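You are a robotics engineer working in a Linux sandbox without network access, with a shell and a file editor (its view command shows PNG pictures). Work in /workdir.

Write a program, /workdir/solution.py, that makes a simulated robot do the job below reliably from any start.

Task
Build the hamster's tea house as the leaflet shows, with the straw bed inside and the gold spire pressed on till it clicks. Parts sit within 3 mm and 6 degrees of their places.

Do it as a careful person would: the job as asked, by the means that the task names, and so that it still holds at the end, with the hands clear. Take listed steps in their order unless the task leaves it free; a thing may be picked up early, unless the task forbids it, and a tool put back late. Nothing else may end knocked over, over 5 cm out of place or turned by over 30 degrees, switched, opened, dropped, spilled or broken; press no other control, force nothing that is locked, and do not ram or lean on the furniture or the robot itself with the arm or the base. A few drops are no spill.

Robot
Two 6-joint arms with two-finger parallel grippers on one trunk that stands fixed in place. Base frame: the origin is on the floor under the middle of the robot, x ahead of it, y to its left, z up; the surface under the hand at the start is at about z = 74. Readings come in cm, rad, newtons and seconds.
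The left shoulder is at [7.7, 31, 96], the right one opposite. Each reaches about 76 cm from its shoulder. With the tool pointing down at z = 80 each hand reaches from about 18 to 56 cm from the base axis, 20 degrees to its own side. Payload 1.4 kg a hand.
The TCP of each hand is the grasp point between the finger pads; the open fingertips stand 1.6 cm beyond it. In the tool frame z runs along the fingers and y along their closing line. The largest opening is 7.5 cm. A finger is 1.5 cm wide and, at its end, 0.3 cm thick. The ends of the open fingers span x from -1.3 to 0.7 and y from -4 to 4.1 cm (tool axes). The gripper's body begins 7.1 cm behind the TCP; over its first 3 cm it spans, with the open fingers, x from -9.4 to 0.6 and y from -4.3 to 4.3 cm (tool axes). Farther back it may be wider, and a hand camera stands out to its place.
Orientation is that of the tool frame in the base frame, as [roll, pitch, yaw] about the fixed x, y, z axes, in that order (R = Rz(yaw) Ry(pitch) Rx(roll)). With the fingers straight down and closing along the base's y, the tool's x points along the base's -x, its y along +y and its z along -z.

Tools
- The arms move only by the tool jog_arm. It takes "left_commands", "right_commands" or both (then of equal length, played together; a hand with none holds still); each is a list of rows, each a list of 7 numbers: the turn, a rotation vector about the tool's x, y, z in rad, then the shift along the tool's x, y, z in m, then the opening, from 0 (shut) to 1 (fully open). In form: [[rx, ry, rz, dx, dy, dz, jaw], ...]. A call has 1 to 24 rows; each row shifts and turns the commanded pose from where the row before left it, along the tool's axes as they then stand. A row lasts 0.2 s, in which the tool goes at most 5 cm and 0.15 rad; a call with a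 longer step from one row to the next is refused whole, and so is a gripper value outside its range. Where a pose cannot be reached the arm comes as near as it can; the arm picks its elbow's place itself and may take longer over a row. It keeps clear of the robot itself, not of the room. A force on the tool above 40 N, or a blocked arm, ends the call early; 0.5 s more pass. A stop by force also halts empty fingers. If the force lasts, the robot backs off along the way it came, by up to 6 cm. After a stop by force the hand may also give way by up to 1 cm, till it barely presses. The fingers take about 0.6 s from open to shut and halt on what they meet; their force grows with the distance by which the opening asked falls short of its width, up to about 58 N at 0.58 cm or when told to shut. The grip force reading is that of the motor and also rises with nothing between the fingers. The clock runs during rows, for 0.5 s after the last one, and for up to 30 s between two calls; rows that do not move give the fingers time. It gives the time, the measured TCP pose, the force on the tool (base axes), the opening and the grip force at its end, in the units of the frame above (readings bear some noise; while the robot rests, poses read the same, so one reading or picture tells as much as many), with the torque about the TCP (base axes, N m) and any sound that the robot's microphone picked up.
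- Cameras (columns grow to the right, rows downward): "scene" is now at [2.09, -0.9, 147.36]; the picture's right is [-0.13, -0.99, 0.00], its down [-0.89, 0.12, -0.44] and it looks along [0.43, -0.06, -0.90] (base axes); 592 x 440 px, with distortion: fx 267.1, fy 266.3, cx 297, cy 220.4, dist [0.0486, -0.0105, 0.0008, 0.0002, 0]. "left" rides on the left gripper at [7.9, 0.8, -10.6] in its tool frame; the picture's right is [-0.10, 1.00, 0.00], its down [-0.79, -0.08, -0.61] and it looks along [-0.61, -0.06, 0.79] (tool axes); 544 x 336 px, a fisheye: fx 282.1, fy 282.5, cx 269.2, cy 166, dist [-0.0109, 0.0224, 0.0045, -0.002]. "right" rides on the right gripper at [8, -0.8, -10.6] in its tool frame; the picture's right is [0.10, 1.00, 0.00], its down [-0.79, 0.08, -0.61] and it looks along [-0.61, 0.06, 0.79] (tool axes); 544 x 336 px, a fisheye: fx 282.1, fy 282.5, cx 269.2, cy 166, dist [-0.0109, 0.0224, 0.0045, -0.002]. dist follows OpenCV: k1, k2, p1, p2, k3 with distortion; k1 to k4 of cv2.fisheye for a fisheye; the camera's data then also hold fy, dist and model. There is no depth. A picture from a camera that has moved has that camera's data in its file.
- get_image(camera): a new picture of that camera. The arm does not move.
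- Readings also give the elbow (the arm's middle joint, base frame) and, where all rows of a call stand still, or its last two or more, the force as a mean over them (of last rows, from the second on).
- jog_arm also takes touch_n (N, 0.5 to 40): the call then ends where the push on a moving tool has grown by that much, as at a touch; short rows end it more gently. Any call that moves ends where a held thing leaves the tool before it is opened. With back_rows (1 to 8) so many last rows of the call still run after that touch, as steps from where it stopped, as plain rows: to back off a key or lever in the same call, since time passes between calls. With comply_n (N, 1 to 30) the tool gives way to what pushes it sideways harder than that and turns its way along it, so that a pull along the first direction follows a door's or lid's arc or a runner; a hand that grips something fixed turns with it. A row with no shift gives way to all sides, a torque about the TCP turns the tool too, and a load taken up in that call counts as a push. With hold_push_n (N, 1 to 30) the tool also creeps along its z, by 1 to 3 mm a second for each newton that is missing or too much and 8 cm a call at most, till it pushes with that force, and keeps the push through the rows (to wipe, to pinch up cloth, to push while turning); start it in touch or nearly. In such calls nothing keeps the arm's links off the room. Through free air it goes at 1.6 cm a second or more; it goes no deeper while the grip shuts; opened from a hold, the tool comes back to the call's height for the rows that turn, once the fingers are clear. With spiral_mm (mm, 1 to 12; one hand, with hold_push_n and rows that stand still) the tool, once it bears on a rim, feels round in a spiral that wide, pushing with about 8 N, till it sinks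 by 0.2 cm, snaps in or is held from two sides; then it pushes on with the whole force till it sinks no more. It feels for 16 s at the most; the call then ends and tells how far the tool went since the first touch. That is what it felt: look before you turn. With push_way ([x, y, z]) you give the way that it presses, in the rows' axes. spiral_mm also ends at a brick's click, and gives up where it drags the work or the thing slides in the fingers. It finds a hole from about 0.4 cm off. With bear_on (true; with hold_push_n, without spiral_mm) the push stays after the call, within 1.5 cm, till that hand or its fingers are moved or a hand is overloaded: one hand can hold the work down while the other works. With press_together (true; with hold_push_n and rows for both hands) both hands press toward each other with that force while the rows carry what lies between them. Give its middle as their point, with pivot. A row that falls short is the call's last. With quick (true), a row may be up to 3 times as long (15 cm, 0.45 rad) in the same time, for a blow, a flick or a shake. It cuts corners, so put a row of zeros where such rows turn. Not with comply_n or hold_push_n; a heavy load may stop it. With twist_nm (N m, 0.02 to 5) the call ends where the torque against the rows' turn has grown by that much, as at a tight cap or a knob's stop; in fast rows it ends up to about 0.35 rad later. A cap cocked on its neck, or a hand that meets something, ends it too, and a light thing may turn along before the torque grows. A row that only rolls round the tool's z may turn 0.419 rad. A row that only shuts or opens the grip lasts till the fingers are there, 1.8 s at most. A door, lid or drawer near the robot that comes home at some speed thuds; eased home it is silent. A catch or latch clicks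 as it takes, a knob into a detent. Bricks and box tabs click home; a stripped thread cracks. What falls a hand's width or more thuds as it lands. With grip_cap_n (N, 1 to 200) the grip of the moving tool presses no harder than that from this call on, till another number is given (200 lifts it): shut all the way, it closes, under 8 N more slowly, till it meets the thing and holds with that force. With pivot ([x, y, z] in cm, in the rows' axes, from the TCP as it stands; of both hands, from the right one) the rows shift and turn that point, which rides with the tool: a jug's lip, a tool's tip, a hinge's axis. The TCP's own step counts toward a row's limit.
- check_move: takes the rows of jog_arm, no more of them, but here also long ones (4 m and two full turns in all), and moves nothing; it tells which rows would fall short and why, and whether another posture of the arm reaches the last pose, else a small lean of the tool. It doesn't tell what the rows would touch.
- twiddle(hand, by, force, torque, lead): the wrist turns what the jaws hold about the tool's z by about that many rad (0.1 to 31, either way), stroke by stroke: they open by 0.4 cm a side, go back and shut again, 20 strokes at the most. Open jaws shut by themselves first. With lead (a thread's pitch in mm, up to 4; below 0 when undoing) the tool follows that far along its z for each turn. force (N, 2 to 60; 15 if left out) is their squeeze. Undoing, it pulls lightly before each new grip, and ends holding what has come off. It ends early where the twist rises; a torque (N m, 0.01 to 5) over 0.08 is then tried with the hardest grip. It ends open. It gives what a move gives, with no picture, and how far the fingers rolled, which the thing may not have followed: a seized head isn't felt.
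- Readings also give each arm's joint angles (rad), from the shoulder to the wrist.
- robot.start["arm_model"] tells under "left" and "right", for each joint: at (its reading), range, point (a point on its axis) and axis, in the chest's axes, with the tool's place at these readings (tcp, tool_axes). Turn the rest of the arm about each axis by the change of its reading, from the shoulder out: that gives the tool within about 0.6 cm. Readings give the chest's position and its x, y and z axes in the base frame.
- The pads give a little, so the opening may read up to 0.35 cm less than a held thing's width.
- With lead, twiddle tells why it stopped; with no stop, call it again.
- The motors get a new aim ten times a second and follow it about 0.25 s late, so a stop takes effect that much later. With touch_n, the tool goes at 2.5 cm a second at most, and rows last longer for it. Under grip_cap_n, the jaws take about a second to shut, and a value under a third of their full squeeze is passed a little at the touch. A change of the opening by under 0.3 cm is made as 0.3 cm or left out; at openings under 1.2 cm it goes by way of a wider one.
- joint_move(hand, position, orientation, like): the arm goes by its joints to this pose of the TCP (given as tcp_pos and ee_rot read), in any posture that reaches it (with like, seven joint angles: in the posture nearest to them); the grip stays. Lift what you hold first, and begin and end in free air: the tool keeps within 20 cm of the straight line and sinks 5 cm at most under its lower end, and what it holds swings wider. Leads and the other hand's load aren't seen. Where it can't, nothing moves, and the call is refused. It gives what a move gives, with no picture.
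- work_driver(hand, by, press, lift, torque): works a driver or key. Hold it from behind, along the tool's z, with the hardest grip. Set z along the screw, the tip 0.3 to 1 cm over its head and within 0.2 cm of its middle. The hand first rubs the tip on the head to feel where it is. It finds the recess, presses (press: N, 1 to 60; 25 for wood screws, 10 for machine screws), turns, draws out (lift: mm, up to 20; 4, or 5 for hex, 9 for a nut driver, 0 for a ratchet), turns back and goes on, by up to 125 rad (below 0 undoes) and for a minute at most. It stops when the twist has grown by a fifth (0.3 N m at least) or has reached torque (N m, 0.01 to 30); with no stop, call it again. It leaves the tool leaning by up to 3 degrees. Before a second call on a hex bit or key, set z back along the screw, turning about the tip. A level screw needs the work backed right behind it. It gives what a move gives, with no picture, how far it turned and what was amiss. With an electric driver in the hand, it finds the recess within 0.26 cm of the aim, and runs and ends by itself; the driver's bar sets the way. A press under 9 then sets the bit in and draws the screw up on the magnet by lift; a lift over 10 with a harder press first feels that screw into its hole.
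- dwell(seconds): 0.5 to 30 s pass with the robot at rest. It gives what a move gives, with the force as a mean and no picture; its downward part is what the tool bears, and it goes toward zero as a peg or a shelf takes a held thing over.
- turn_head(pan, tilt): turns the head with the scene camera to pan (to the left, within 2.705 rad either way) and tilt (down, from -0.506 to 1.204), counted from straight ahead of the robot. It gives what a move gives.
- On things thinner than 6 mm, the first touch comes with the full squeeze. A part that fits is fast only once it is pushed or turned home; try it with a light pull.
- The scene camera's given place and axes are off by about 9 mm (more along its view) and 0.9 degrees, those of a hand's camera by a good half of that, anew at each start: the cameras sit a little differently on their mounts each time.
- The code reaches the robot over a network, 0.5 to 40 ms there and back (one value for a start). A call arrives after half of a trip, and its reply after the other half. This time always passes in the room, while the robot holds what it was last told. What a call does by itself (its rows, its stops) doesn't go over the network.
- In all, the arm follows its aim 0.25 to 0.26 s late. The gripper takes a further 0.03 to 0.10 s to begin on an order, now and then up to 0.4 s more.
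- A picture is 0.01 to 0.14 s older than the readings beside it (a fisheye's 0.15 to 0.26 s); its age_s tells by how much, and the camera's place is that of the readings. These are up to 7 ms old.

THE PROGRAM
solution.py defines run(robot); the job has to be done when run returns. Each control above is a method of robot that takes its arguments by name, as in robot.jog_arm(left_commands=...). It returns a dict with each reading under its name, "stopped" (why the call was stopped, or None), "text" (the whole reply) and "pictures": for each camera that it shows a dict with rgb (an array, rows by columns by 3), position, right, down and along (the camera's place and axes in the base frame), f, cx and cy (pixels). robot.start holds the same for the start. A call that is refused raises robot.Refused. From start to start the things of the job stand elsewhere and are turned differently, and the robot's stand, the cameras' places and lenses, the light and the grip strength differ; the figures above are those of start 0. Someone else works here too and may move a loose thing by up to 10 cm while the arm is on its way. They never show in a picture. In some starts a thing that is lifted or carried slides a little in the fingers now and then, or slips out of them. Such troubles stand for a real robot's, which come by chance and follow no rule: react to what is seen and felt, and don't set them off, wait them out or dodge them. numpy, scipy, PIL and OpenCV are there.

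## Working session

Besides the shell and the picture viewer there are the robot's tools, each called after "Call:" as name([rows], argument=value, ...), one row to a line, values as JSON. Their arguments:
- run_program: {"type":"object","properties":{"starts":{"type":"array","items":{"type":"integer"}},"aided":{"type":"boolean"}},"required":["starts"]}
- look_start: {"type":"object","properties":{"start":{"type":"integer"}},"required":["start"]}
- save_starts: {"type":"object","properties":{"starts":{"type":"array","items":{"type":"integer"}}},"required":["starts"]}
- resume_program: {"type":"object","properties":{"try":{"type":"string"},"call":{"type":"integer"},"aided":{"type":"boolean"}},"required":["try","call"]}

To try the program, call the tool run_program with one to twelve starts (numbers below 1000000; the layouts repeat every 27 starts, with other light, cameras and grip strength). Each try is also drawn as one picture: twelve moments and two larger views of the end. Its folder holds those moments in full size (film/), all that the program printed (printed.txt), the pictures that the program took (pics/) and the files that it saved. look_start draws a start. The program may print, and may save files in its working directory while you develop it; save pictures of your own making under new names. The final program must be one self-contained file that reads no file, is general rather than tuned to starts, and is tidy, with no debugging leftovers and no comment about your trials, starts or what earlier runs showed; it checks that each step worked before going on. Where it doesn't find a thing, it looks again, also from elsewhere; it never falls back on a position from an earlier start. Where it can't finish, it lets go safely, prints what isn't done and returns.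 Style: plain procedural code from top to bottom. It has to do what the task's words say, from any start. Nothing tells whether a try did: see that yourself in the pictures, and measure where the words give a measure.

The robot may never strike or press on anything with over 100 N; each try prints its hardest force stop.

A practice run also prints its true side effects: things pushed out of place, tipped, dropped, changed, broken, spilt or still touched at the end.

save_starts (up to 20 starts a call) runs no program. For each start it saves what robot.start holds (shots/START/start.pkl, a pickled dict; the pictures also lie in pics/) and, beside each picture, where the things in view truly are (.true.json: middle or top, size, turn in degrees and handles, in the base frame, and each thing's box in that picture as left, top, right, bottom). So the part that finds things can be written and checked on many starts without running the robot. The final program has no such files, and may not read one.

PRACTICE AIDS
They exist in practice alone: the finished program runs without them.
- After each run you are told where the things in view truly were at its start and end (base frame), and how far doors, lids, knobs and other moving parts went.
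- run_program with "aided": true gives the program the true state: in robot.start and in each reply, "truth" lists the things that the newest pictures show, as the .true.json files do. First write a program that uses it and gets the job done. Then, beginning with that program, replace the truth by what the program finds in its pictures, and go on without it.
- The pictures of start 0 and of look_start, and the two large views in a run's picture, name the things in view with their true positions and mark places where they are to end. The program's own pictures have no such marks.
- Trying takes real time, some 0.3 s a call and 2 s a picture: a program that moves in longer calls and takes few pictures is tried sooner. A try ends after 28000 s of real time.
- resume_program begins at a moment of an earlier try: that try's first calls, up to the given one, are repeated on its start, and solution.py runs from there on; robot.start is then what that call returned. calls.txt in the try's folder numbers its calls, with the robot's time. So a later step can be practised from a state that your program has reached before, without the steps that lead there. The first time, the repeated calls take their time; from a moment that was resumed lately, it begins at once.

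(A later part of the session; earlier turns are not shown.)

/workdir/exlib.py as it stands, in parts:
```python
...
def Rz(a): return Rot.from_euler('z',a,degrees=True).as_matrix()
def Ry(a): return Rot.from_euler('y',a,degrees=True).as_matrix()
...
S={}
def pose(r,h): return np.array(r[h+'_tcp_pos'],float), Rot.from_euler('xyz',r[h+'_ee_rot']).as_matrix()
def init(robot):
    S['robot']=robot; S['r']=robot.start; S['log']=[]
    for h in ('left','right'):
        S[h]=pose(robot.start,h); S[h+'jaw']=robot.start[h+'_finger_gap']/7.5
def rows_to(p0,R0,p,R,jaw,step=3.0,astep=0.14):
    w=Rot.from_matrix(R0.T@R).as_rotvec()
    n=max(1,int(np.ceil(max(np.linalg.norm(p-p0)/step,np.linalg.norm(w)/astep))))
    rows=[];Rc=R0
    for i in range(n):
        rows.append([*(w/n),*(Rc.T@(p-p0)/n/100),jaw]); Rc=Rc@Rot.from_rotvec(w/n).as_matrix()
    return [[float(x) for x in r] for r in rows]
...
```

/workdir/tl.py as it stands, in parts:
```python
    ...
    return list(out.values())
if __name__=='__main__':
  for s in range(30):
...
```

```bash
cd /workdir; ls -R runs/004_start1; cut -c1-400 runs/004_start1/printed.txt | head -40; cat runs/004_start1/calls.txt | cut -c1-200 | head -8
```

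```text
runs/004_start1:
calls.txt
film
film.png
log.pkl
pics
printed.txt
solution.py

runs/004_start1/film:
00_0s.png
01_5s.png
02_5s.png
03_12s.png
04_12s.png
05_17s.png
06_17s.png
07_23s.png
08_23s.png
09_28s.png
10_28s.png
11_29s.png

runs/004_start1/pics:
000_left.json
000_left.png
000_right.json
000_right.png
000_scene.json
000_scene.png
004_right.json
004_right.png
006_right.json
006_right.png
008_right.json
008_right.png
010_right.json
010_right.png
014_right.json
014_right.png
016_right.json
016_right.png
019_right.json
019_right.png
021_right.json
021_right.png
023_right.json
023_right.png
027_left.json
027_left.png
029_left.json
029_left.png
032_left.json
032_left.png
[{'name': 'straw bed block', 'centre': [28.7, 34.6, 76.3], 'size': [5.6, 4.4, 1.2], 'yaw': 100.0, 'tilt': 0, 'foot_top_z': [75.7, 76.9]}, {'name': 'grooved corner post', 'centre': [54.1, 19.0, 80.3], 'size': [1.8, 1.8, 9.2], 'yaw': -90.0, 'tilt': 0, 'foot_top_z': [75.7, 84.9]}, {'name': 'grooved corner post', 'centre': [54.1, 24.8, 80.3], 'size': [1.8, 1.8, 9.2], 'yaw': -90.0, 'tilt': 0, 'foot_top
right cmd [ 30. -30. 100.] err [-0.05 -0.4  -0.89] [-0.22  1.09  1.3 ] F [-1.3, -0.1, -3.2] gap 7.49 None t 1.6 []
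t: 1.6
left_tcp_pos: [23.57, 49.55, 96.92]
left_ee_rot: [3.138, -0.012, -3.129]
left_contact_force: [-0.3, -0.5, 0.2]
left_wrist_torque: [-0.01, -0.01, 0.01]
left_finger_gap: 7.49
left_grip_force: 0.1
left_joint angles: [-0.723, 0.093, 0.0, 1.775, 1.281, 1.581, -0.71]
left_elbow: [9.28, 32.9, 122.31]
right_tcp_pos: [29.95, -30.4, 99.11]
right_ee_rot: [-3.138, -0.019, -3.119]
right_contact_force: [-1.3, -0.1, -3.2]
right_wrist_torque: [-0.06, -0.02, 0.09]
right_finger_gap: 7.49
right_grip_force: 0.1
right_joint angles: [-0.009, 0.061, 0.0, 1.723, 1.377, 1.574, -0.031]
right_elbow: [9.59, -30.0, 122.4]
right joints allow a turn about the tool's z of: [2.094, -2.094]
chest position: [0.01, -0.01, 96.01]
chest axes: [[1.0, 0.0, 0.0], [0.0, 1.0, 0.0], [0.0, 0.0, 1.0]]
head pan, tilt: [0.197, 1.182]
dict_keys(['stopped', 'text', 't', 'left_tcp_pos', 'left_ee_rot', 'left_contact_force', 'left_wrist_torque', 'left_finger_gap', 'left_grip_force', 'left_joint angles', 'left_elbow', 'right_tcp_pos', 'right_ee_rot', 'right_contact_force', 'right_wrist_torque', 'right_finger_gap', 'right_grip_force', 'right_joint angles', 'right_elbow', "right joints allow a turn about the tool's z of", 'chest posit
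[58.28059906  8.8        98.93033447]
right cmd [58.28  8.8  98.93] err [-4.06 -5.5   1.19] [1.3  6.11 0.93] F [-4.4, -3.4, -0.8] gap 7.49 None t 5.3 []
[58.28059906 -2.2        98.93033447]
right cmd [58.28 -2.2  98.93] err [-4.26 -5.63 -0.85] [-0.94  8.01 -1.62] F [6.1, 3.9, 1.8] gap 7.49 None t 6.6 []
[58.28059906  8.8        90.93033447]
right cmd [58.28  8.8  90.93] err [-5.65 -5.96  0.23] [-0.47  8.17  1.45] F [-6.3, -6.1, -1.8] gap 7.49 None t 8.2 []
[58.28059906 -2.2        90.93033447]
right cmd [58.28 -2.2  90.93] err [-5.2  -5.82 -0.97] [-1.07  8.29 -1.63] F [6.1, 3.8, -0.4] gap 7.49 None t 9.6 []
dict_keys(['stopped', 'text', 'taken', 'truth', 'pictures']) taken
right cmd [35.  0. 98.] err [-0.47 -6.33  0.88] [-0.6  -0.75  0.72] F [-1.3, -0.5, -1.8] gap 7.49 None t 11.7 []
right cmd [43.03  1.8  83.35] err [-2.23 -6.32  1.52] [-1.18  1.09 -0.31] F [-7.7, -5.1, -2.1] gap 7.49 None t 13.4 []
right cmd [ 49.23 -18.2   83.95] err [-1.9  -6.13  0.68] [-0.65  1.21 -1.4 ] F [-3.7, -0.3, -2.1] gap 7.49 None t 15.4 []
right cmd [ 33.79 -15.    83.11] err [-1.62 -6.42  1.19] [-0.91  2.23  0.91] F [3.7, -0.2, -1.2] gap 7.49 None t 17.2 []
right cmd [ 38.49 -30.2   82.11] err [-1.73 -5.72  1.52] [-0.61  0.01 -1.29] F [-4.0, 0.3, -0.3] gap 7.49 None t 18.9 []
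right cmd [ 48.79 -38.2   82.11] err [-0.86 -6.04  1.61] [-1.13 -1.77 -0.51] F [-7.1, 1.5, -0.4] gap 7.49 None t 20.5 []
right cmd [ 30. -35.  98.] err [-0.47 -6.09  1.6 ] [-1.01 -0.68 -0.33] F [3.7, 0.9, 3.1] gap 7.49 None t 22.9 []
1 1.6 s jog_arm
2 5.3 s jog_arm
3 5.3 s get_image
4 6.6 s jog_arm
5 6.7 s get_image
6 8.2 s jog_arm
7 8.2 s get_image
8 9.6 s jog_arm
```

View /workdir/runs/004_start1/film.png

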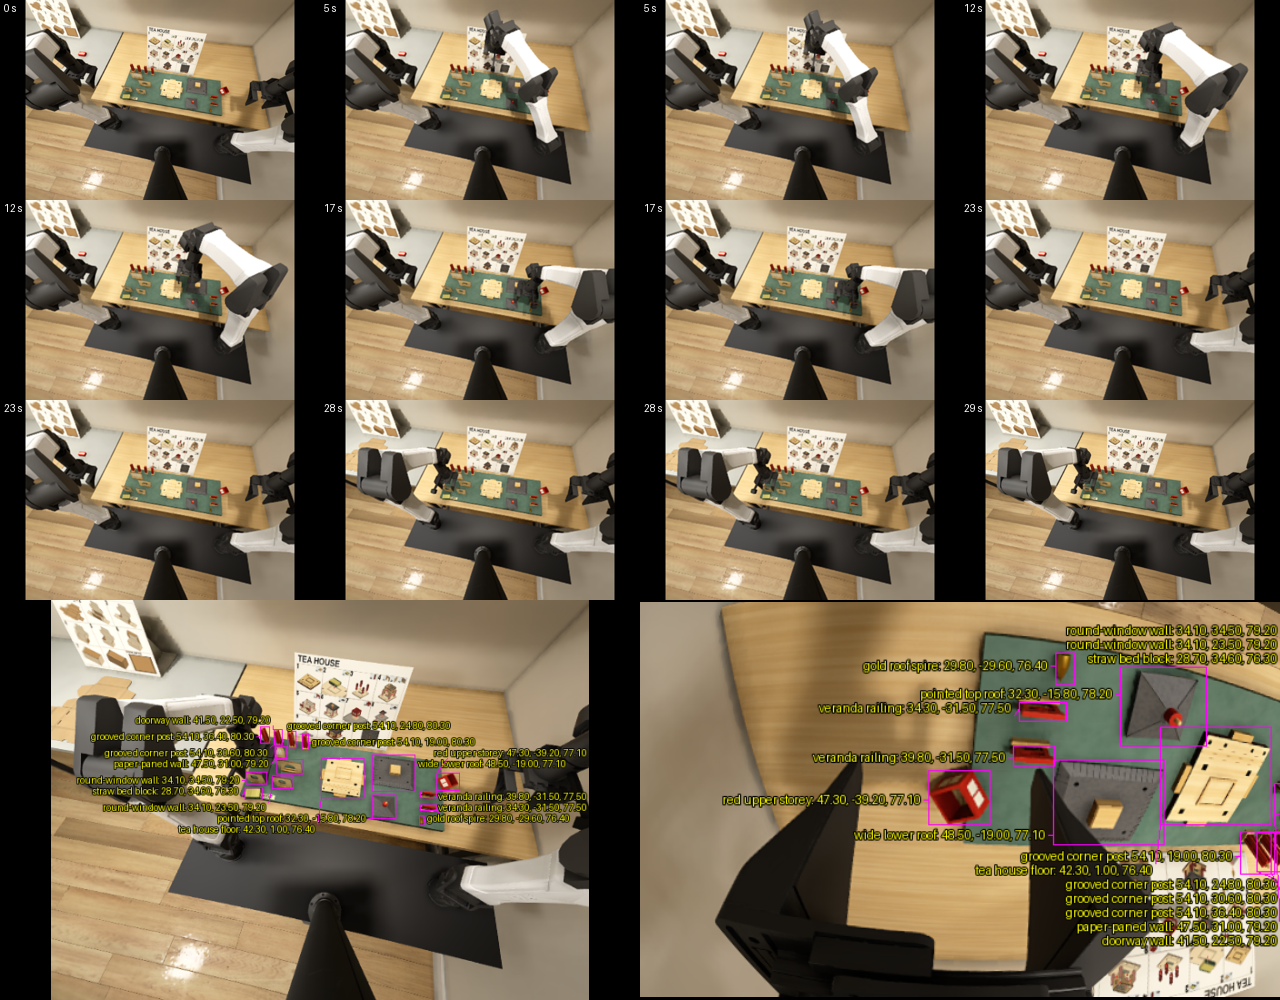

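```bash
cd /workdir; cat > show.py <<'E'
import pickle,cv2,numpy as np,sys
# show.py run tags... -> v/a.png (rotated 180 so that forward is up)
def load(run): return pickle.load(open(f'runs/{run}/log.pkl','rb'))
if __name__=='__main__':
    L=load(sys.argv[1]); sc=float(sys.argv[2]); nc=int(sys.argv[3]); tags=sys.argv[4:]
    ims=[]
    for tag,cam,r,rr in L:
        if tags and tag not in tags: continue
        im=r['pictures'][cam]['rgb'][::-1,::-1,::-1]
        im=cv2.resize(im,None,fx=sc,fy=sc,interpolation=cv2.INTER_CUBIC)
        cv2.putText(im,tag,(5,20),0,0.7,(0,255,255),2); ims.append(im)
    while len(ims)%nc: ims.append(np.zeros_like(ims[0]))
    cv2.imwrite('v/a.png',np.vstack([np.hstack(ims[i:i+nc]) for i in range(0,len(ims),nc)]))
E
python3 show.py 004_start1 1.6 2 leaf0 leaf1 leaf2 leaf3
python3 -c "
from show import *
L=load('004_start1')
print(L[0][3]['text']); print(L[9][3]['text'])"
```

```text
t: 5.3
left_tcp_pos: [23.57, 49.56, 96.92]
left_ee_rot: [3.138, -0.012, -3.129]
left_contact_force: [-0.4, -0.5, 0.3]
left_wrist_torque: [0.01, -0.04, 0.02]
left_finger_gap: 7.49
left_grip_force: 0.0
left_joint angles: [-0.723, 0.093, 0.0, 1.775, 1.281, 1.581, -0.71]
left_elbow: [9.28, 32.9, 122.31]
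right_tcp_pos: [54.22, 3.3, 100.12]
right_ee_rot: [3.109, 0.766, 3.134]
right_contact_force: [-4.4, -3.4, -0.8]
right_wrist_torque: [0.07, -0.04, 0.08]
right_finger_gap: 7.49
right_grip_force: 0.0
right_joint angles: [0.688, 1.014, 0.0, 0.344, 1.129, 2.002, 0.532]
right_elbow: [24.8, -14.49, 110.0]
right hand out of reach, approached as far as the arm can: row 15 (row 15: the arm can't take that pose from this posture; short by 1.2 cm and 0.017 rad)
right joints allow a turn about the tool's z of: [0.0, 0.0]
chest position: [0.01, -0.01, 96.01]
chest axes: [[1.0, 0.0, 0.0], [0.0, 1.0, 0.0], [0.0, 0.0, 1.0]]
head pan, tilt: [0.197, 1.182]
t: 25.8
left_tcp_pos: [51.7, 29.71, 91.26]
left_ee_rot: [-3.14, 0.045, 3.128]
left_contact_force: [-8.9, 0.2, -2.3]
left_wrist_torque: [0.0, -0.09, -0.06]
left_finger_gap: 7.49
left_grip_force: 0.0
left_joint angles: [0.007, 1.012, 0.0, 0.578, 1.504, 1.569, -0.007]
left_elbow: [30.39, 29.83, 110.01]
left hand out of reach, approached as far as the arm can: row 12 (row 12: joint 4 at its end (1 is at the shoulder); short by 1.1 cm and 0.0 rad)
right_tcp_pos: [29.12, -40.99, 99.55]
right_ee_rot: [-3.131, -0.002, 3.14]
right_contact_force: [3.7, -0.1, 2.2]
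right_wrist_torque: [-0.07, -0.02, -0.04]
right_finger_gap: 7.49
right_grip_force: 0.0
right_joint angles: [-0.374, 0.091, 0.0, 1.669, 1.379, 1.581, -0.372]
right_elbow: [10.09, -31.6, 122.32]
left joints allow a turn about the tool's z of: [2.094, -2.094]
chest position: [0.01, -0.01, 96.01]
chest axes: [[1.0, 0.0, 0.0], [0.0, 1.0, 0.0], [0.0, 0.0, 1.0]]
head pan, tilt: [0.197, 1.182]
```

View /workdir/v/a.png

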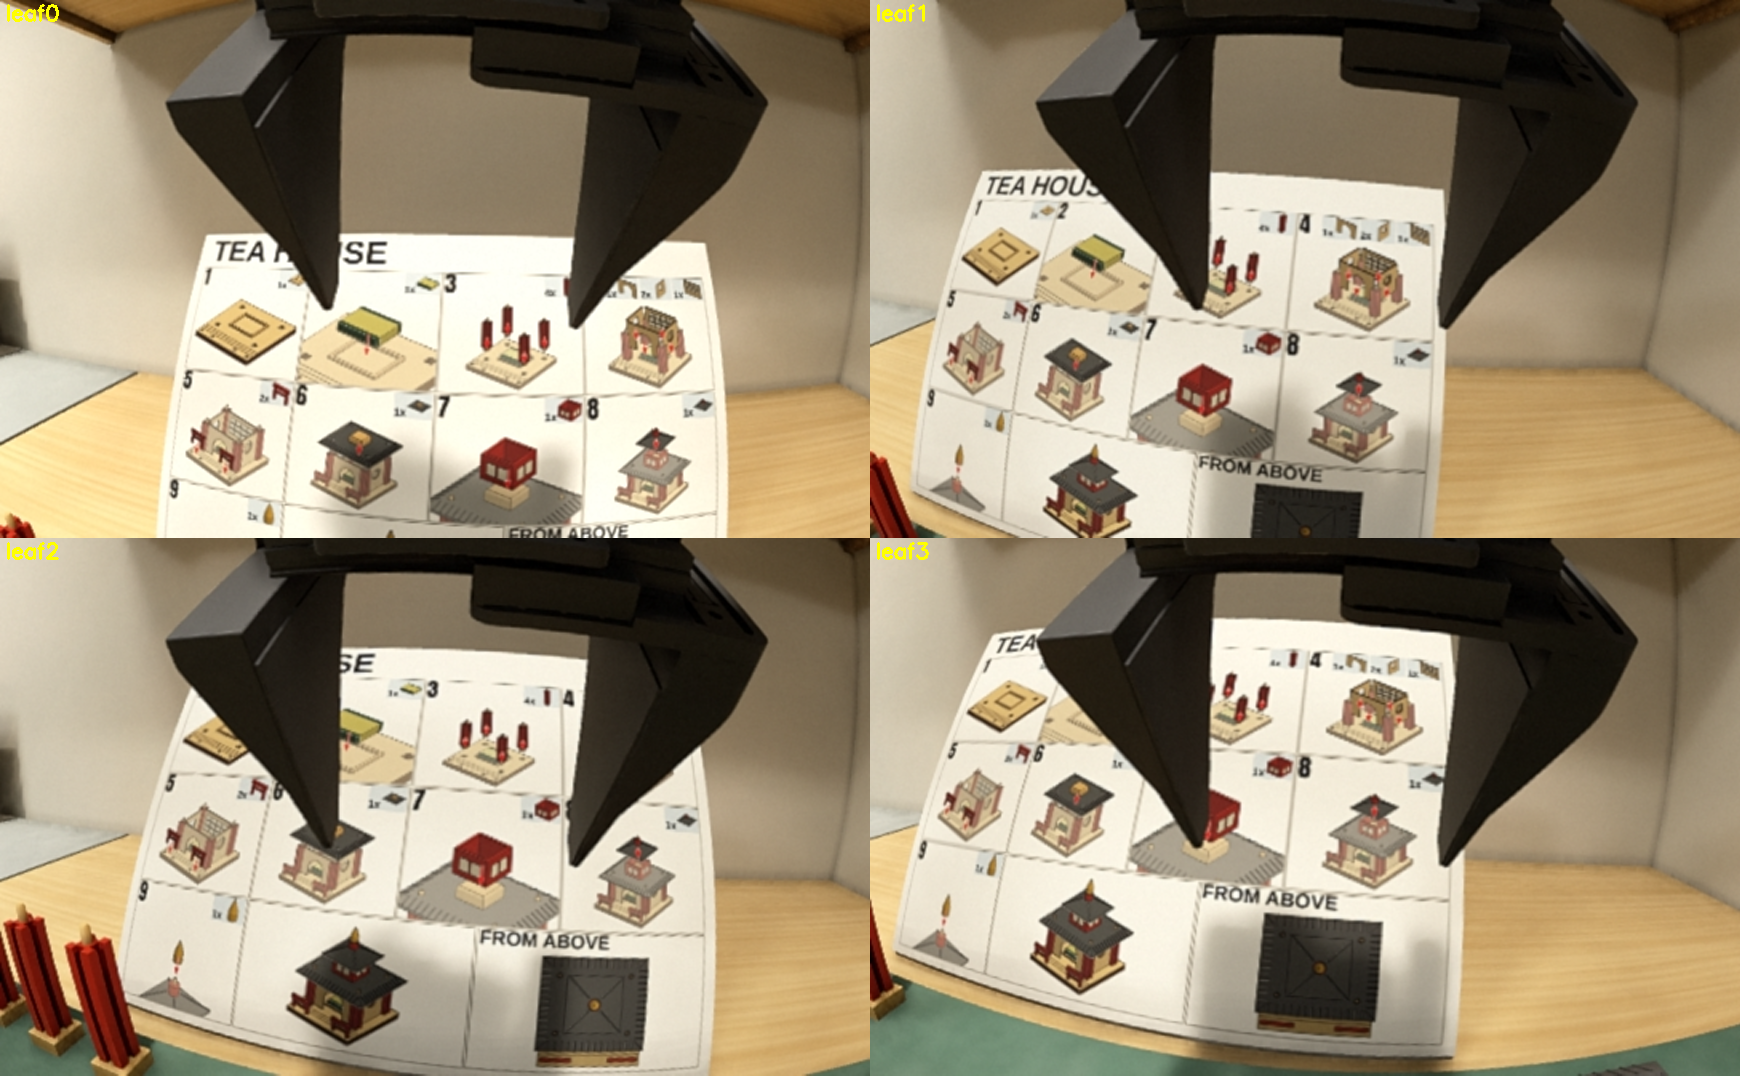

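```bash
cd /workdir; python3 show.py 004_start1 1.6 2 floor wide top rail storey posts walls walls2
```

```text
(no output)
```

View /workdir/v/a.png

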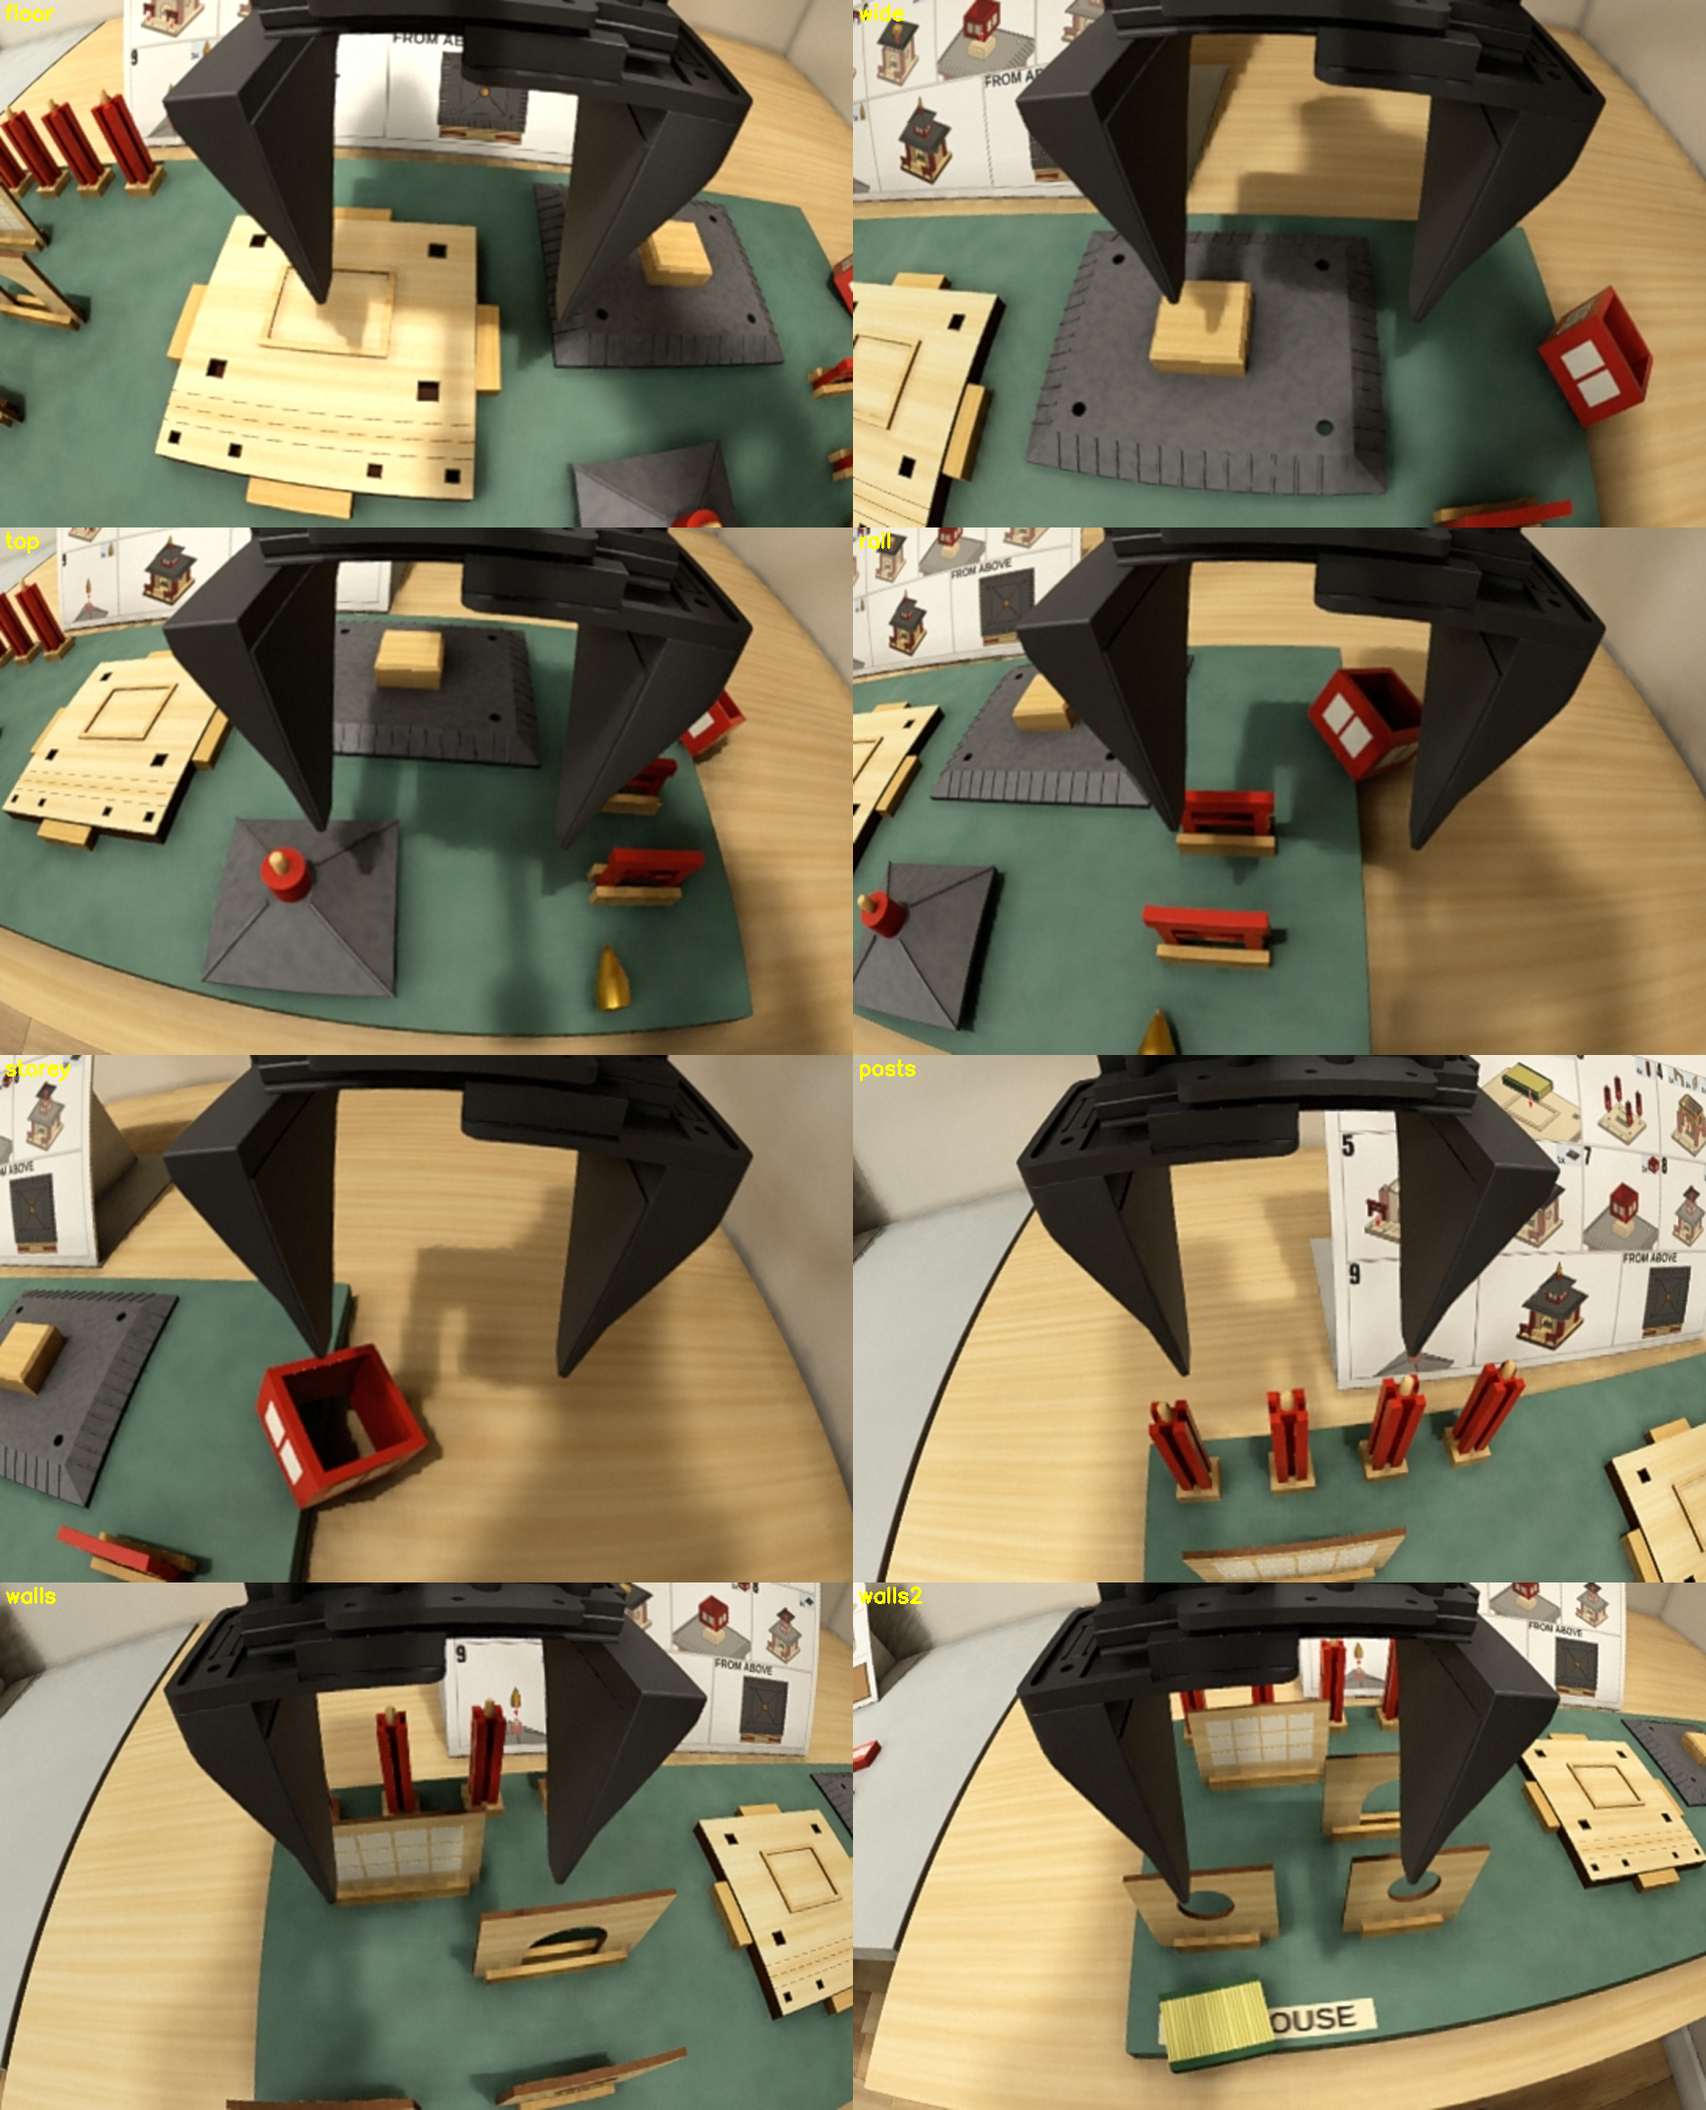

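```bash
cd /workdir; cat > kin.py <<'E'
import numpy as np
from scipy.spatial.transform import Rotation as Rot
J6=[0,1,3,4,5,6]
def rotm(w):
    t=np.linalg.norm(w)
    if t<1e-12: return np.eye(3)
    k=w/t; K=np.array([[0,-k[2],k[1]],[k[2],0,-k[0]],[-k[1],k[0],0]])
    return np.eye(3)+np.sin(t)*K+(1-np.cos(t))*K@K
def rotv(R): return Rot.from_matrix(R).as_rotvec()
def arm_from(start,h):
    m=start['arm_model'][h]
    C=np.array(start['chest axes'],float).T; c=np.array(start['chest position'],float)
    C=np.eye(3); c=np.array([0,0,96.])
    ax=np.array(m['axis'])[J6]@C.T; ax/=np.linalg.norm(ax,axis=1)[:,None]
    return dict(at=np.array(m['at'])[J6],lim=np.array(m['range'])[J6],pt=np.array(m['point'])[J6]@C.T+c,ax=ax,
                p=C@np.array(m['tcp'])+c,R=Rot.from_matrix(C@np.array(m['tool_axes']).T).as_matrix())
def fk(A,q,jac=False):
    R=np.eye(3); t=np.zeros(3); axs=[];pts=[]
    for i in range(6):
        axs.append(R@A['ax'][i]); pts.append(R@A['pt'][i]+t)
        Q=rotm(A['ax'][i]*(q[i]-A['at'][i]))
        t=t+R@(A['pt'][i]-Q@A['pt'][i]); R=R@Q
    p=R@A['p']+t; Rt=R@A['R']
    if not jac: return p,Rt
    axs=np.array(axs); pts=np.array(pts)
    return p,Rt,np.vstack([np.cross(axs,p-pts).T,axs.T]),pts
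def ik(A,p,R,q0,n=40):
    q=np.array(q0,float); W=np.array([1,1,1,20,20,20.])
    for i in range(n):
        pp,RR,J,_=fk(A,q,True)
        e=np.r_[p-pp,rotv(R@RR.T)]*W
        if np.abs(e).max()<1e-4: break
        Jw=J*W[:,None]
        d=np.linalg.solve(Jw.T@Jw+(0.01+0.02*min(e@e,100))*np.eye(6),Jw.T@e)
        q=np.clip(q+d,A['lim'][:,0],A['lim'][:,1])
    return q,np.linalg.norm(e)
E
python3 - <<'E'
import pickle,numpy as np
from kin import *
from show import load
np.set_printoptions(precision=3,suppress=True,linewidth=150)
st=pickle.load(open('shots/1/start.pkl','rb'))
L=load('004_start1')
for tag,cam,r,rr in L:
    A=arm_from(st,cam); q=np.array(rr[cam+'_joint angles'])[J6]
    p,R=fk(A,q); R2=Rot.from_euler('xyz',rr[cam+'_ee_rot']).as_matrix()
    P=r['pictures'][cam]
    print(tag,p-rr[cam+'_tcp_pos'],np.degrees(rotv(R@R2.T)),R2.T@(P['position']-rr[cam+'_tcp_pos']),R2.T@P['along'],rr['chest position'])
for s in range(5):
  st=pickle.load(open(f'shots/{s}/start.pkl','rb'))
  for h in ('left','right'):
    A=arm_from(st,h); p,R,J,pts=fk(A,np.array([0,0,np.pi/2,np.pi/2,np.pi/2,0]),True); print(h,p,rotv(R@np.diag([-1,1,-1])),pts[:,[0,2]].ravel().round(2))
    P=st['pictures'][h]; R2=Rot.from_euler('xyz',st[h+'_ee_rot']).as_matrix()
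    print('   ',R2.T@(P['position']-st[h+'_tcp_pos']),R2.T@P['along'],P['f'],P['fy'],P['cx'],P['cy'],P['dist'],P['rgb'].shape)
E
```

```text
leaf0 [-0.011 -0.058 -0.02 ] [-0.018  0.017  0.097] [  7.992  -0.904 -10.609] [-0.607  0.064  0.792] [0.01, -0.01, 96.01]
leaf1 [ 0.026 -0.052  0.031] [ 0.006 -0.085 -0.11 ] [  7.971  -0.857 -10.549] [-0.609  0.063  0.79 ] [0.01, -0.01, 96.01]
leaf2 [-0.031  0.065  0.048] [ 0.063 -0.038 -0.011] [  8.022  -0.769 -10.595] [-0.608  0.06   0.792] [0.01, -0.01, 96.01]
leaf3 [-0.041 -0.047 -0.073] [-0.108  0.098 -0.025] [  8.002  -0.865 -10.609] [-0.609  0.062  0.791] [0.01, -0.01, 96.01]
floor [0.015 0.008 0.045] [0.069 0.044 0.019] [  7.879  -0.811 -10.568] [-0.608  0.062  0.791] [0.01, -0.01, 96.01]
wide [ 0.003 -0.027 -0.002] [-0.058  0.034  0.026] [  7.918  -0.903 -10.616] [-0.608  0.061  0.791] [0.01, -0.02, 96.01]
top [ 0.025 -0.017  0.005] [-0.011 -0.034  0.006] [  7.92   -0.818 -10.578] [-0.61  0.06  0.79] [0.01, -0.01, 96.01]
rail [-0.031  0.029 -0.034] [ 0.026  0.093 -0.031] [  7.945  -0.882 -10.571] [-0.607  0.062  0.792] [0.01, -0.01, 96.01]
storey [-0.016  0.021 -0.026] [ 0.01   0.084 -0.024] [  7.978  -0.82  -10.648] [-0.605  0.061  0.794] [0.01, -0.01, 96.01]
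posts [ 0.038 -0.035  0.046] [ 0.004 -0.15  -0.021] [  7.971   0.808 -10.641] [-0.608 -0.058  0.792] [0.01, -0.01, 96.01]
walls [-0.008  0.007 -0.001] [0.003 0.024 0.039] [  7.931   0.804 -10.502] [-0.61  -0.059  0.79 ] [0.01, -0.01, 96.01]
walls2 [-0.02   0.009 -0.027] [-0.013  0.022  0.084] [  7.945   0.826 -10.548] [-0.61  -0.059  0.79 ] [0.01, -0.01, 96.01]
left [ 28.097  30.007 104.376] [0. 0. 0.] [  6.    91.91   8.    96.     8.   122.4   32.51 128.4   36.45 121.    32.5  117.47]
    [  8.011   0.792 -10.576] [-0.609 -0.058  0.791] 282.1 282.5 269.2 166.0 [-0.011  0.022  0.004 -0.002] (336, 544, 3)
right [ 28.107 -29.999 104.368] [-0. -0.  0.] [  6.    91.91   8.    96.     8.   122.4   32.49 128.4   36.45 121.    32.5  117.47]
    [  7.876  -0.816 -10.579] [-0.61   0.061  0.79 ] 282.1 282.5 269.2 166.0 [-0.011  0.022  0.004 -0.002] (336, 544, 3)
left [ 28.096  29.993 104.366] [-0. -0.  0.] [  6.    91.91   8.    96.     8.   122.4   32.5  128.4   36.45 120.99  32.5  117.47]
    [  7.938   0.826 -10.573] [-0.609 -0.059  0.791] 282.1 282.5 269.2 166.0 [-0.011  0.022  0.004 -0.002] (336, 544, 3)
right [ 28.102 -30.006 104.377] [-0. -0. -0.] [  6.    91.91   8.    96.     8.   122.4   32.5  128.4   36.45 121.01  32.5  117.47]
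    [  7.98   -0.824 -10.588] [-0.609  0.06   0.791] 282.1 282.5 269.2 166.0 [-0.011  0.022  0.004 -0.002] (336, 544, 3)
left [ 28.097  29.998 104.367] [ 0.  0. -0.] [  6.    91.91   8.    96.     8.01 122.4   32.5  128.4   36.44 121.    32.5  117.47]
    [  7.895   0.831 -10.547] [-0.609 -0.06   0.791] 282.1 282.5 269.2 166.0 [-0.011  0.022  0.004 -0.002] (336, 544, 3)
right [ 28.1   -30.001 104.366] [-0. -0.  0.] [  6.    91.91   8.    96.     8.   122.4   32.5  128.4   36.45 121.    32.49 117.47]
    [  7.975  -0.805 -10.581] [-0.608  0.059  0.791] 282.1 282.5 269.2 166.0 [-0.011  0.022  0.004 -0.002] (336, 544, 3)
left [ 28.105  30.006 104.371] [-0.  0.  0.] [  6.    91.91   8.    96.     8.01 122.4   32.5  128.4   36.46 120.99  32.5  117.46]
    [  7.978   0.82  -10.566] [-0.609 -0.061  0.791] 282.1 282.5 269.2 166.0 [-0.011  0.022  0.004 -0.002] (336, 544, 3)
right [ 28.102 -30.    104.372] [-0. -0.  0.] [  6.    91.91   8.    96.     8.   122.4   32.5  128.4   36.45 121.    32.5  117.47]
    [  7.938  -0.833 -10.587] [-0.609  0.059  0.791] 282.1 282.5 269.2 166.0 [-0.011  0.022  0.004 -0.002] (336, 544, 3)
left [ 28.098  30.001 104.369] [ 0. -0.  0.] [  6.    91.91   8.    96.     8.   122.4   32.5  128.4   36.45 121.    32.5  117.47]
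    [  7.907   0.764 -10.589] [-0.609 -0.059  0.791] 282.1 282.5 269.2 166.0 [-0.011  0.022  0.004 -0.002] (336, 544, 3)
right [ 28.099 -29.995 104.368] [0. 0. 0.] [  6.    91.91   8.    96.     8.   122.4   32.5  128.4   36.45 121.    32.5  117.47]
    [  8.026  -0.797 -10.577] [-0.61   0.061  0.79 ] 282.1 282.5 269.2 166.0 [-0.011  0.022  0.004 -0.002] (336, 544, 3)
```

```bash
cd /workdir; cat > reach.py <<'E'
import pickle,numpy as np
from kin import *
np.set_printoptions(precision=2,suppress=True,linewidth=150)
st=pickle.load(open('shots/1/start.pkl','rb'))
A={h:arm_from(st,h) for h in ('left','right')}
DOWN=np.diag([-1.,1,-1])
def TR(yaw,tilt): return rotm(np.array([0,0,np.radians(yaw)]))@rotm(np.array([0,-np.radians(tilt),0]))@DOWN
def sol(h,p,R):
    a=np.arctan2(p[1]-(30 if h=='left' else -30),p[0]-6); s=-1 if h=='left' else 1
    x=R[:,0]; yaw=np.arctan2(-R[0,1],R[1,1]); r=(yaw-a+np.pi)%(2*np.pi)-np.pi
    q,e=ik(A[h],np.array(p,float),R,[s*a,.8,1.0,1.0,1.57,np.clip(-s*r,-2,2)])
    return q,e
def ok(h,p,R):
    q,e=sol(h,p,R); return e<0.02 and q[2]>0.25 and (q-A[h]['lim'][:,0]).min()>0.04 and (A[h]['lim'][:,1]-q).min()>0.04
def mint(h,p,yaw,dz=(0,)):
    for t in sorted(range(-40,75,5),key=abs):
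        if all(ok(h,np.array(p)+[0,0,d],TR(yaw,t)) for d in dz): return t
    return None
if __name__=='__main__':
  for F in [(37.3,-9),(42.3,-9),(47.3,-9),(47.3,-4),(47.3,1),(52.3,6),(47.3,11),(42.3,11)]:
    print('F',F)
    for nm,d,z,dz in [('post0',(11.8,18),82.5,(0,3)),('post3',(11.8,35.4),82.5,(0,3)),('hFL',(5.5,5.2),83,(0,3)),('hFR',(5.5,-5.2),83,(0,3)),('hNR',(-2.3,-5.2),83,(0,3)),('backwall',(5.5,0),83,(0,8)),('Rwall',(1.6,-5.2),83,(0,8)),('roof',(1.6,0),86,(0,3)),('top',(1.6,0),92,(0,3))]:
        p=[F[0]+d[0],F[1]+d[1],z]
        print('  %8s'%nm,*[f"{h[0]}:"+' '.join('%4s'%mint(h,p,y,dz) for y in (0,-90,90,180)) for h in (('left',) if nm[:4]=='post' else ('left','right'))])
E
time python3 reach.py
```

```text
F (37.3, -9)
     post0 l:   5    0    0 None
     post3 l:   0    0    0 None
       hFL l:  10   10 None None r:   0  -20    0 None
       hFR l:  35   30 None None r:   0    0    0 None
       hNR l:  20   15 None  -15 r:   0    0    0 None
  backwall l:  25   25 None None r:   0    0    0 None
     Rwall l:  35   30 None None r:   0    0    0 None
      roof l:  15   15 None None r:   0   -5    0 None
       top l:  25   20 None None r:   0   -5    0 None
F (42.3, -9)
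     post0 l:  15   20    0 None
     post3 l:   5    0    0 None
       hFL l:  20   20 None None r:   5  -10    5 None
       hFR l:  45   40 None None r:   0    0    0 None
       hNR l:  30   25 None None r:   0    0    0 None
  backwall l:  35   35 None None r:   5    0    5 None
     Rwall l:  40   40 None None r:   0    0    0 None
      roof l:  25   25 None None r:   0    0    0 None
       top l:  35   35 None None r:   5    0    5 None
F (47.3, -9)
     post0 l:  25   55  -35 None
     post3 l:  15 None None None
       hFL l:  30   40 None None r:  20   -5   25 None
       hFR l:  55   55 None None r:   5    0    0 None
       hNR l:  40   35 None None r:   0    0    0 None
  backwall l:  45   50 None None r:  15   -5   25 None
     Rwall l:  50   50 None None r:   5    0    0 None
      roof l:  35   40 None None r:   5    0    0 None
       top l:  40   45 None None r:  15   -5   20 None
F (47.3, -4)
     post0 l:  20   50  -35 None
     post3 l:  15 None None None
       hFL l:  20   30  -10 None r:  25  -25   35 None
       hFR l:  40   45 None None r:  10    0   10 None
       hNR l:  25   25 None None r:   0    0    0 None
  backwall l:  35   45 None None r:  25  -10   30 None
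     Rwall l:  40   40 None None r:  10    0    5 None
      roof l:  25   30 None None r:  10   -5   10 None
       top l:  30   35 None None r:  20  -10   25 None
F (47.3, 1)
     post0 l:  20 None None None
     post3 l:  15 None None None
       hFL l:  15   20    0 None r:  35 None   40 None
       hFR l:  30   40 None None r:  20   -5   20 None
       hNR l:  15   15 None None r:   0  -15    0 None
  backwall l:  25   35  -15 None r:  30  -25   40 None
     Rwall l:  25   30 None None r:  15   -5   15 None
      roof l:  15   20  -20 None r:  20 None   20 None
       top l:  25   30  -20 None r:  25 None   30 None
F (52.3, 6)
     post0 l:  30 None None None
     post3 l:  30 None None None
       hFL l:  20   40  -20 None r:  55 None   70 None
       hFR l:  35   50  -35 None r:  35  -40   55 None
       hNR l:  15   20  -20 None r:  20 None   20 None
  backwall l:  30   55  -40 None r:  50 None   65 None
     Rwall l:  30   40  -20 None r:  30  -25   45 None
      roof l:  20   30  -10 None r:  40 None   50 None
       top l:  25   40  -25 None r:  45 None   55 None
F (47.3, 11)
     post0 l:  15 None None None
     post3 l:  20  -35   50 None
       hFL l:   5    0    0 None r:  60 None   60 None
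       hFR l:  15   20    0 None r:  35 None   40 None
       hNR l:   0    0   -5 None r:  15 None   20 None
  backwall l:  15   20   -5 None r:  50 None   55 None
     Rwall l:  10   15    0 None r:  30 None   35 None
      roof l:   5    0    0 None r:  40 None   40 None
       top l:  10   15    0 None r:  45 None   50 None
F (42.3, 11)
     post0 l:   5    0    0 None
     post3 l:  10    0   10 None
       hFL l:   0    0    0 None r:  50 None   45 None
       hFR l:   5    0    0 None r:  25 None   25 None
       hNR l:   0    0  -15 None r:   5 None    5 None
  backwall l:   5    0    0 None r:  40 None   40 None
     Rwall l:   5    0  -10 None r:  20 None   20 None
      roof l:   0    0    0 None r:  30 None   30 None
       top l:   5    0    0 None r:  40 None   35 None
real	1m7.244s
user	1m7.144s
sys	0m0.048s
```

```bash
cd /workdir; cat > e2.py <<'E'
def run(robot):
    init(robot); h='left'
    A=arm_from(robot.start,h)
    rec=[]
    def rep(tag,r,p,R):
        q,Q=pose(r,h); q0=np.array(r[h+'_joint angles'])[J6]
        qc,e=ik(A,p,R,q0); qm,e=ik(A,q,Q,q0)
        J=fk(A,qm,True)[2].copy(); J[:3]/=100
        tau=J.T@np.r_[r[h+'_contact_force'],r[h+'_wrist_torque']]
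        print(tag,'t',r['t'],'err',(q-p).round(2),'dq',((qm-qc)*1000).round(1),'tau',tau.round(2),r['stopped'])
        rec.append((tag,qc,qm,tau,r))
        return qc,qm
    def jm(tag,p,R):
        r=robot.joint_move(hand=h,position=list(map(float,p)),orientation=list(map(float,Rot.from_matrix(R).as_euler('xyz'))))
        S[h]=(np.array(p,float),R); return r,rep(tag,r,np.array(p,float),R)
    def jog(tag,p,R,step=3.0,extra=0):
        rows=rows_to(*S[h],p,R,1.0,step)+[[0,0,0,0,0,0,1.0]]*extra
        r=robot.jog_arm(left_commands=rows); S[h]=(p,R); return r,rep(tag,r,p,R)
    R=Ry(-20)@DOWN; p=np.array([45,10,92.])
    r,(qc,qm)=jm('jm',p,R); print(r['text'])
    r=robot.dwell(seconds=1); rep('dwell',r,p,R)
    r,_=jm('jm',p,R)
    r,_=jm('jm',p+[0.3,0,0],R)
    r,_=jm('jm',p+[0,0.5,0],R)
    r,_=jm('jm',p,R)
    jog('zero',p,R); jog('zero',p,R,extra=3)
    jog('rot',p+[-15,10,0],Rz(-45)@R,step=4.5)
    jog('back',p,R)
    for j in range(6):
        q=qc.copy()
        for d in [4,4,4,4,4,4,4,4,-4,-4,-4,-4,-4,-4,-4,-4,-4,-4,-4,-4,-4,-4,24]:
            q[j]+=d*1e-3*(1 if j<3 else 2.5)
            jog(f'j{j} {(q[j]-qc[j])*1000:.0f}',*fk(A,q))
    pickle.dump(rec,open('rec.pkl','wb'))
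E
cat kin.py exlib.py e2.py > solution.py
```

```text
(no output)
```

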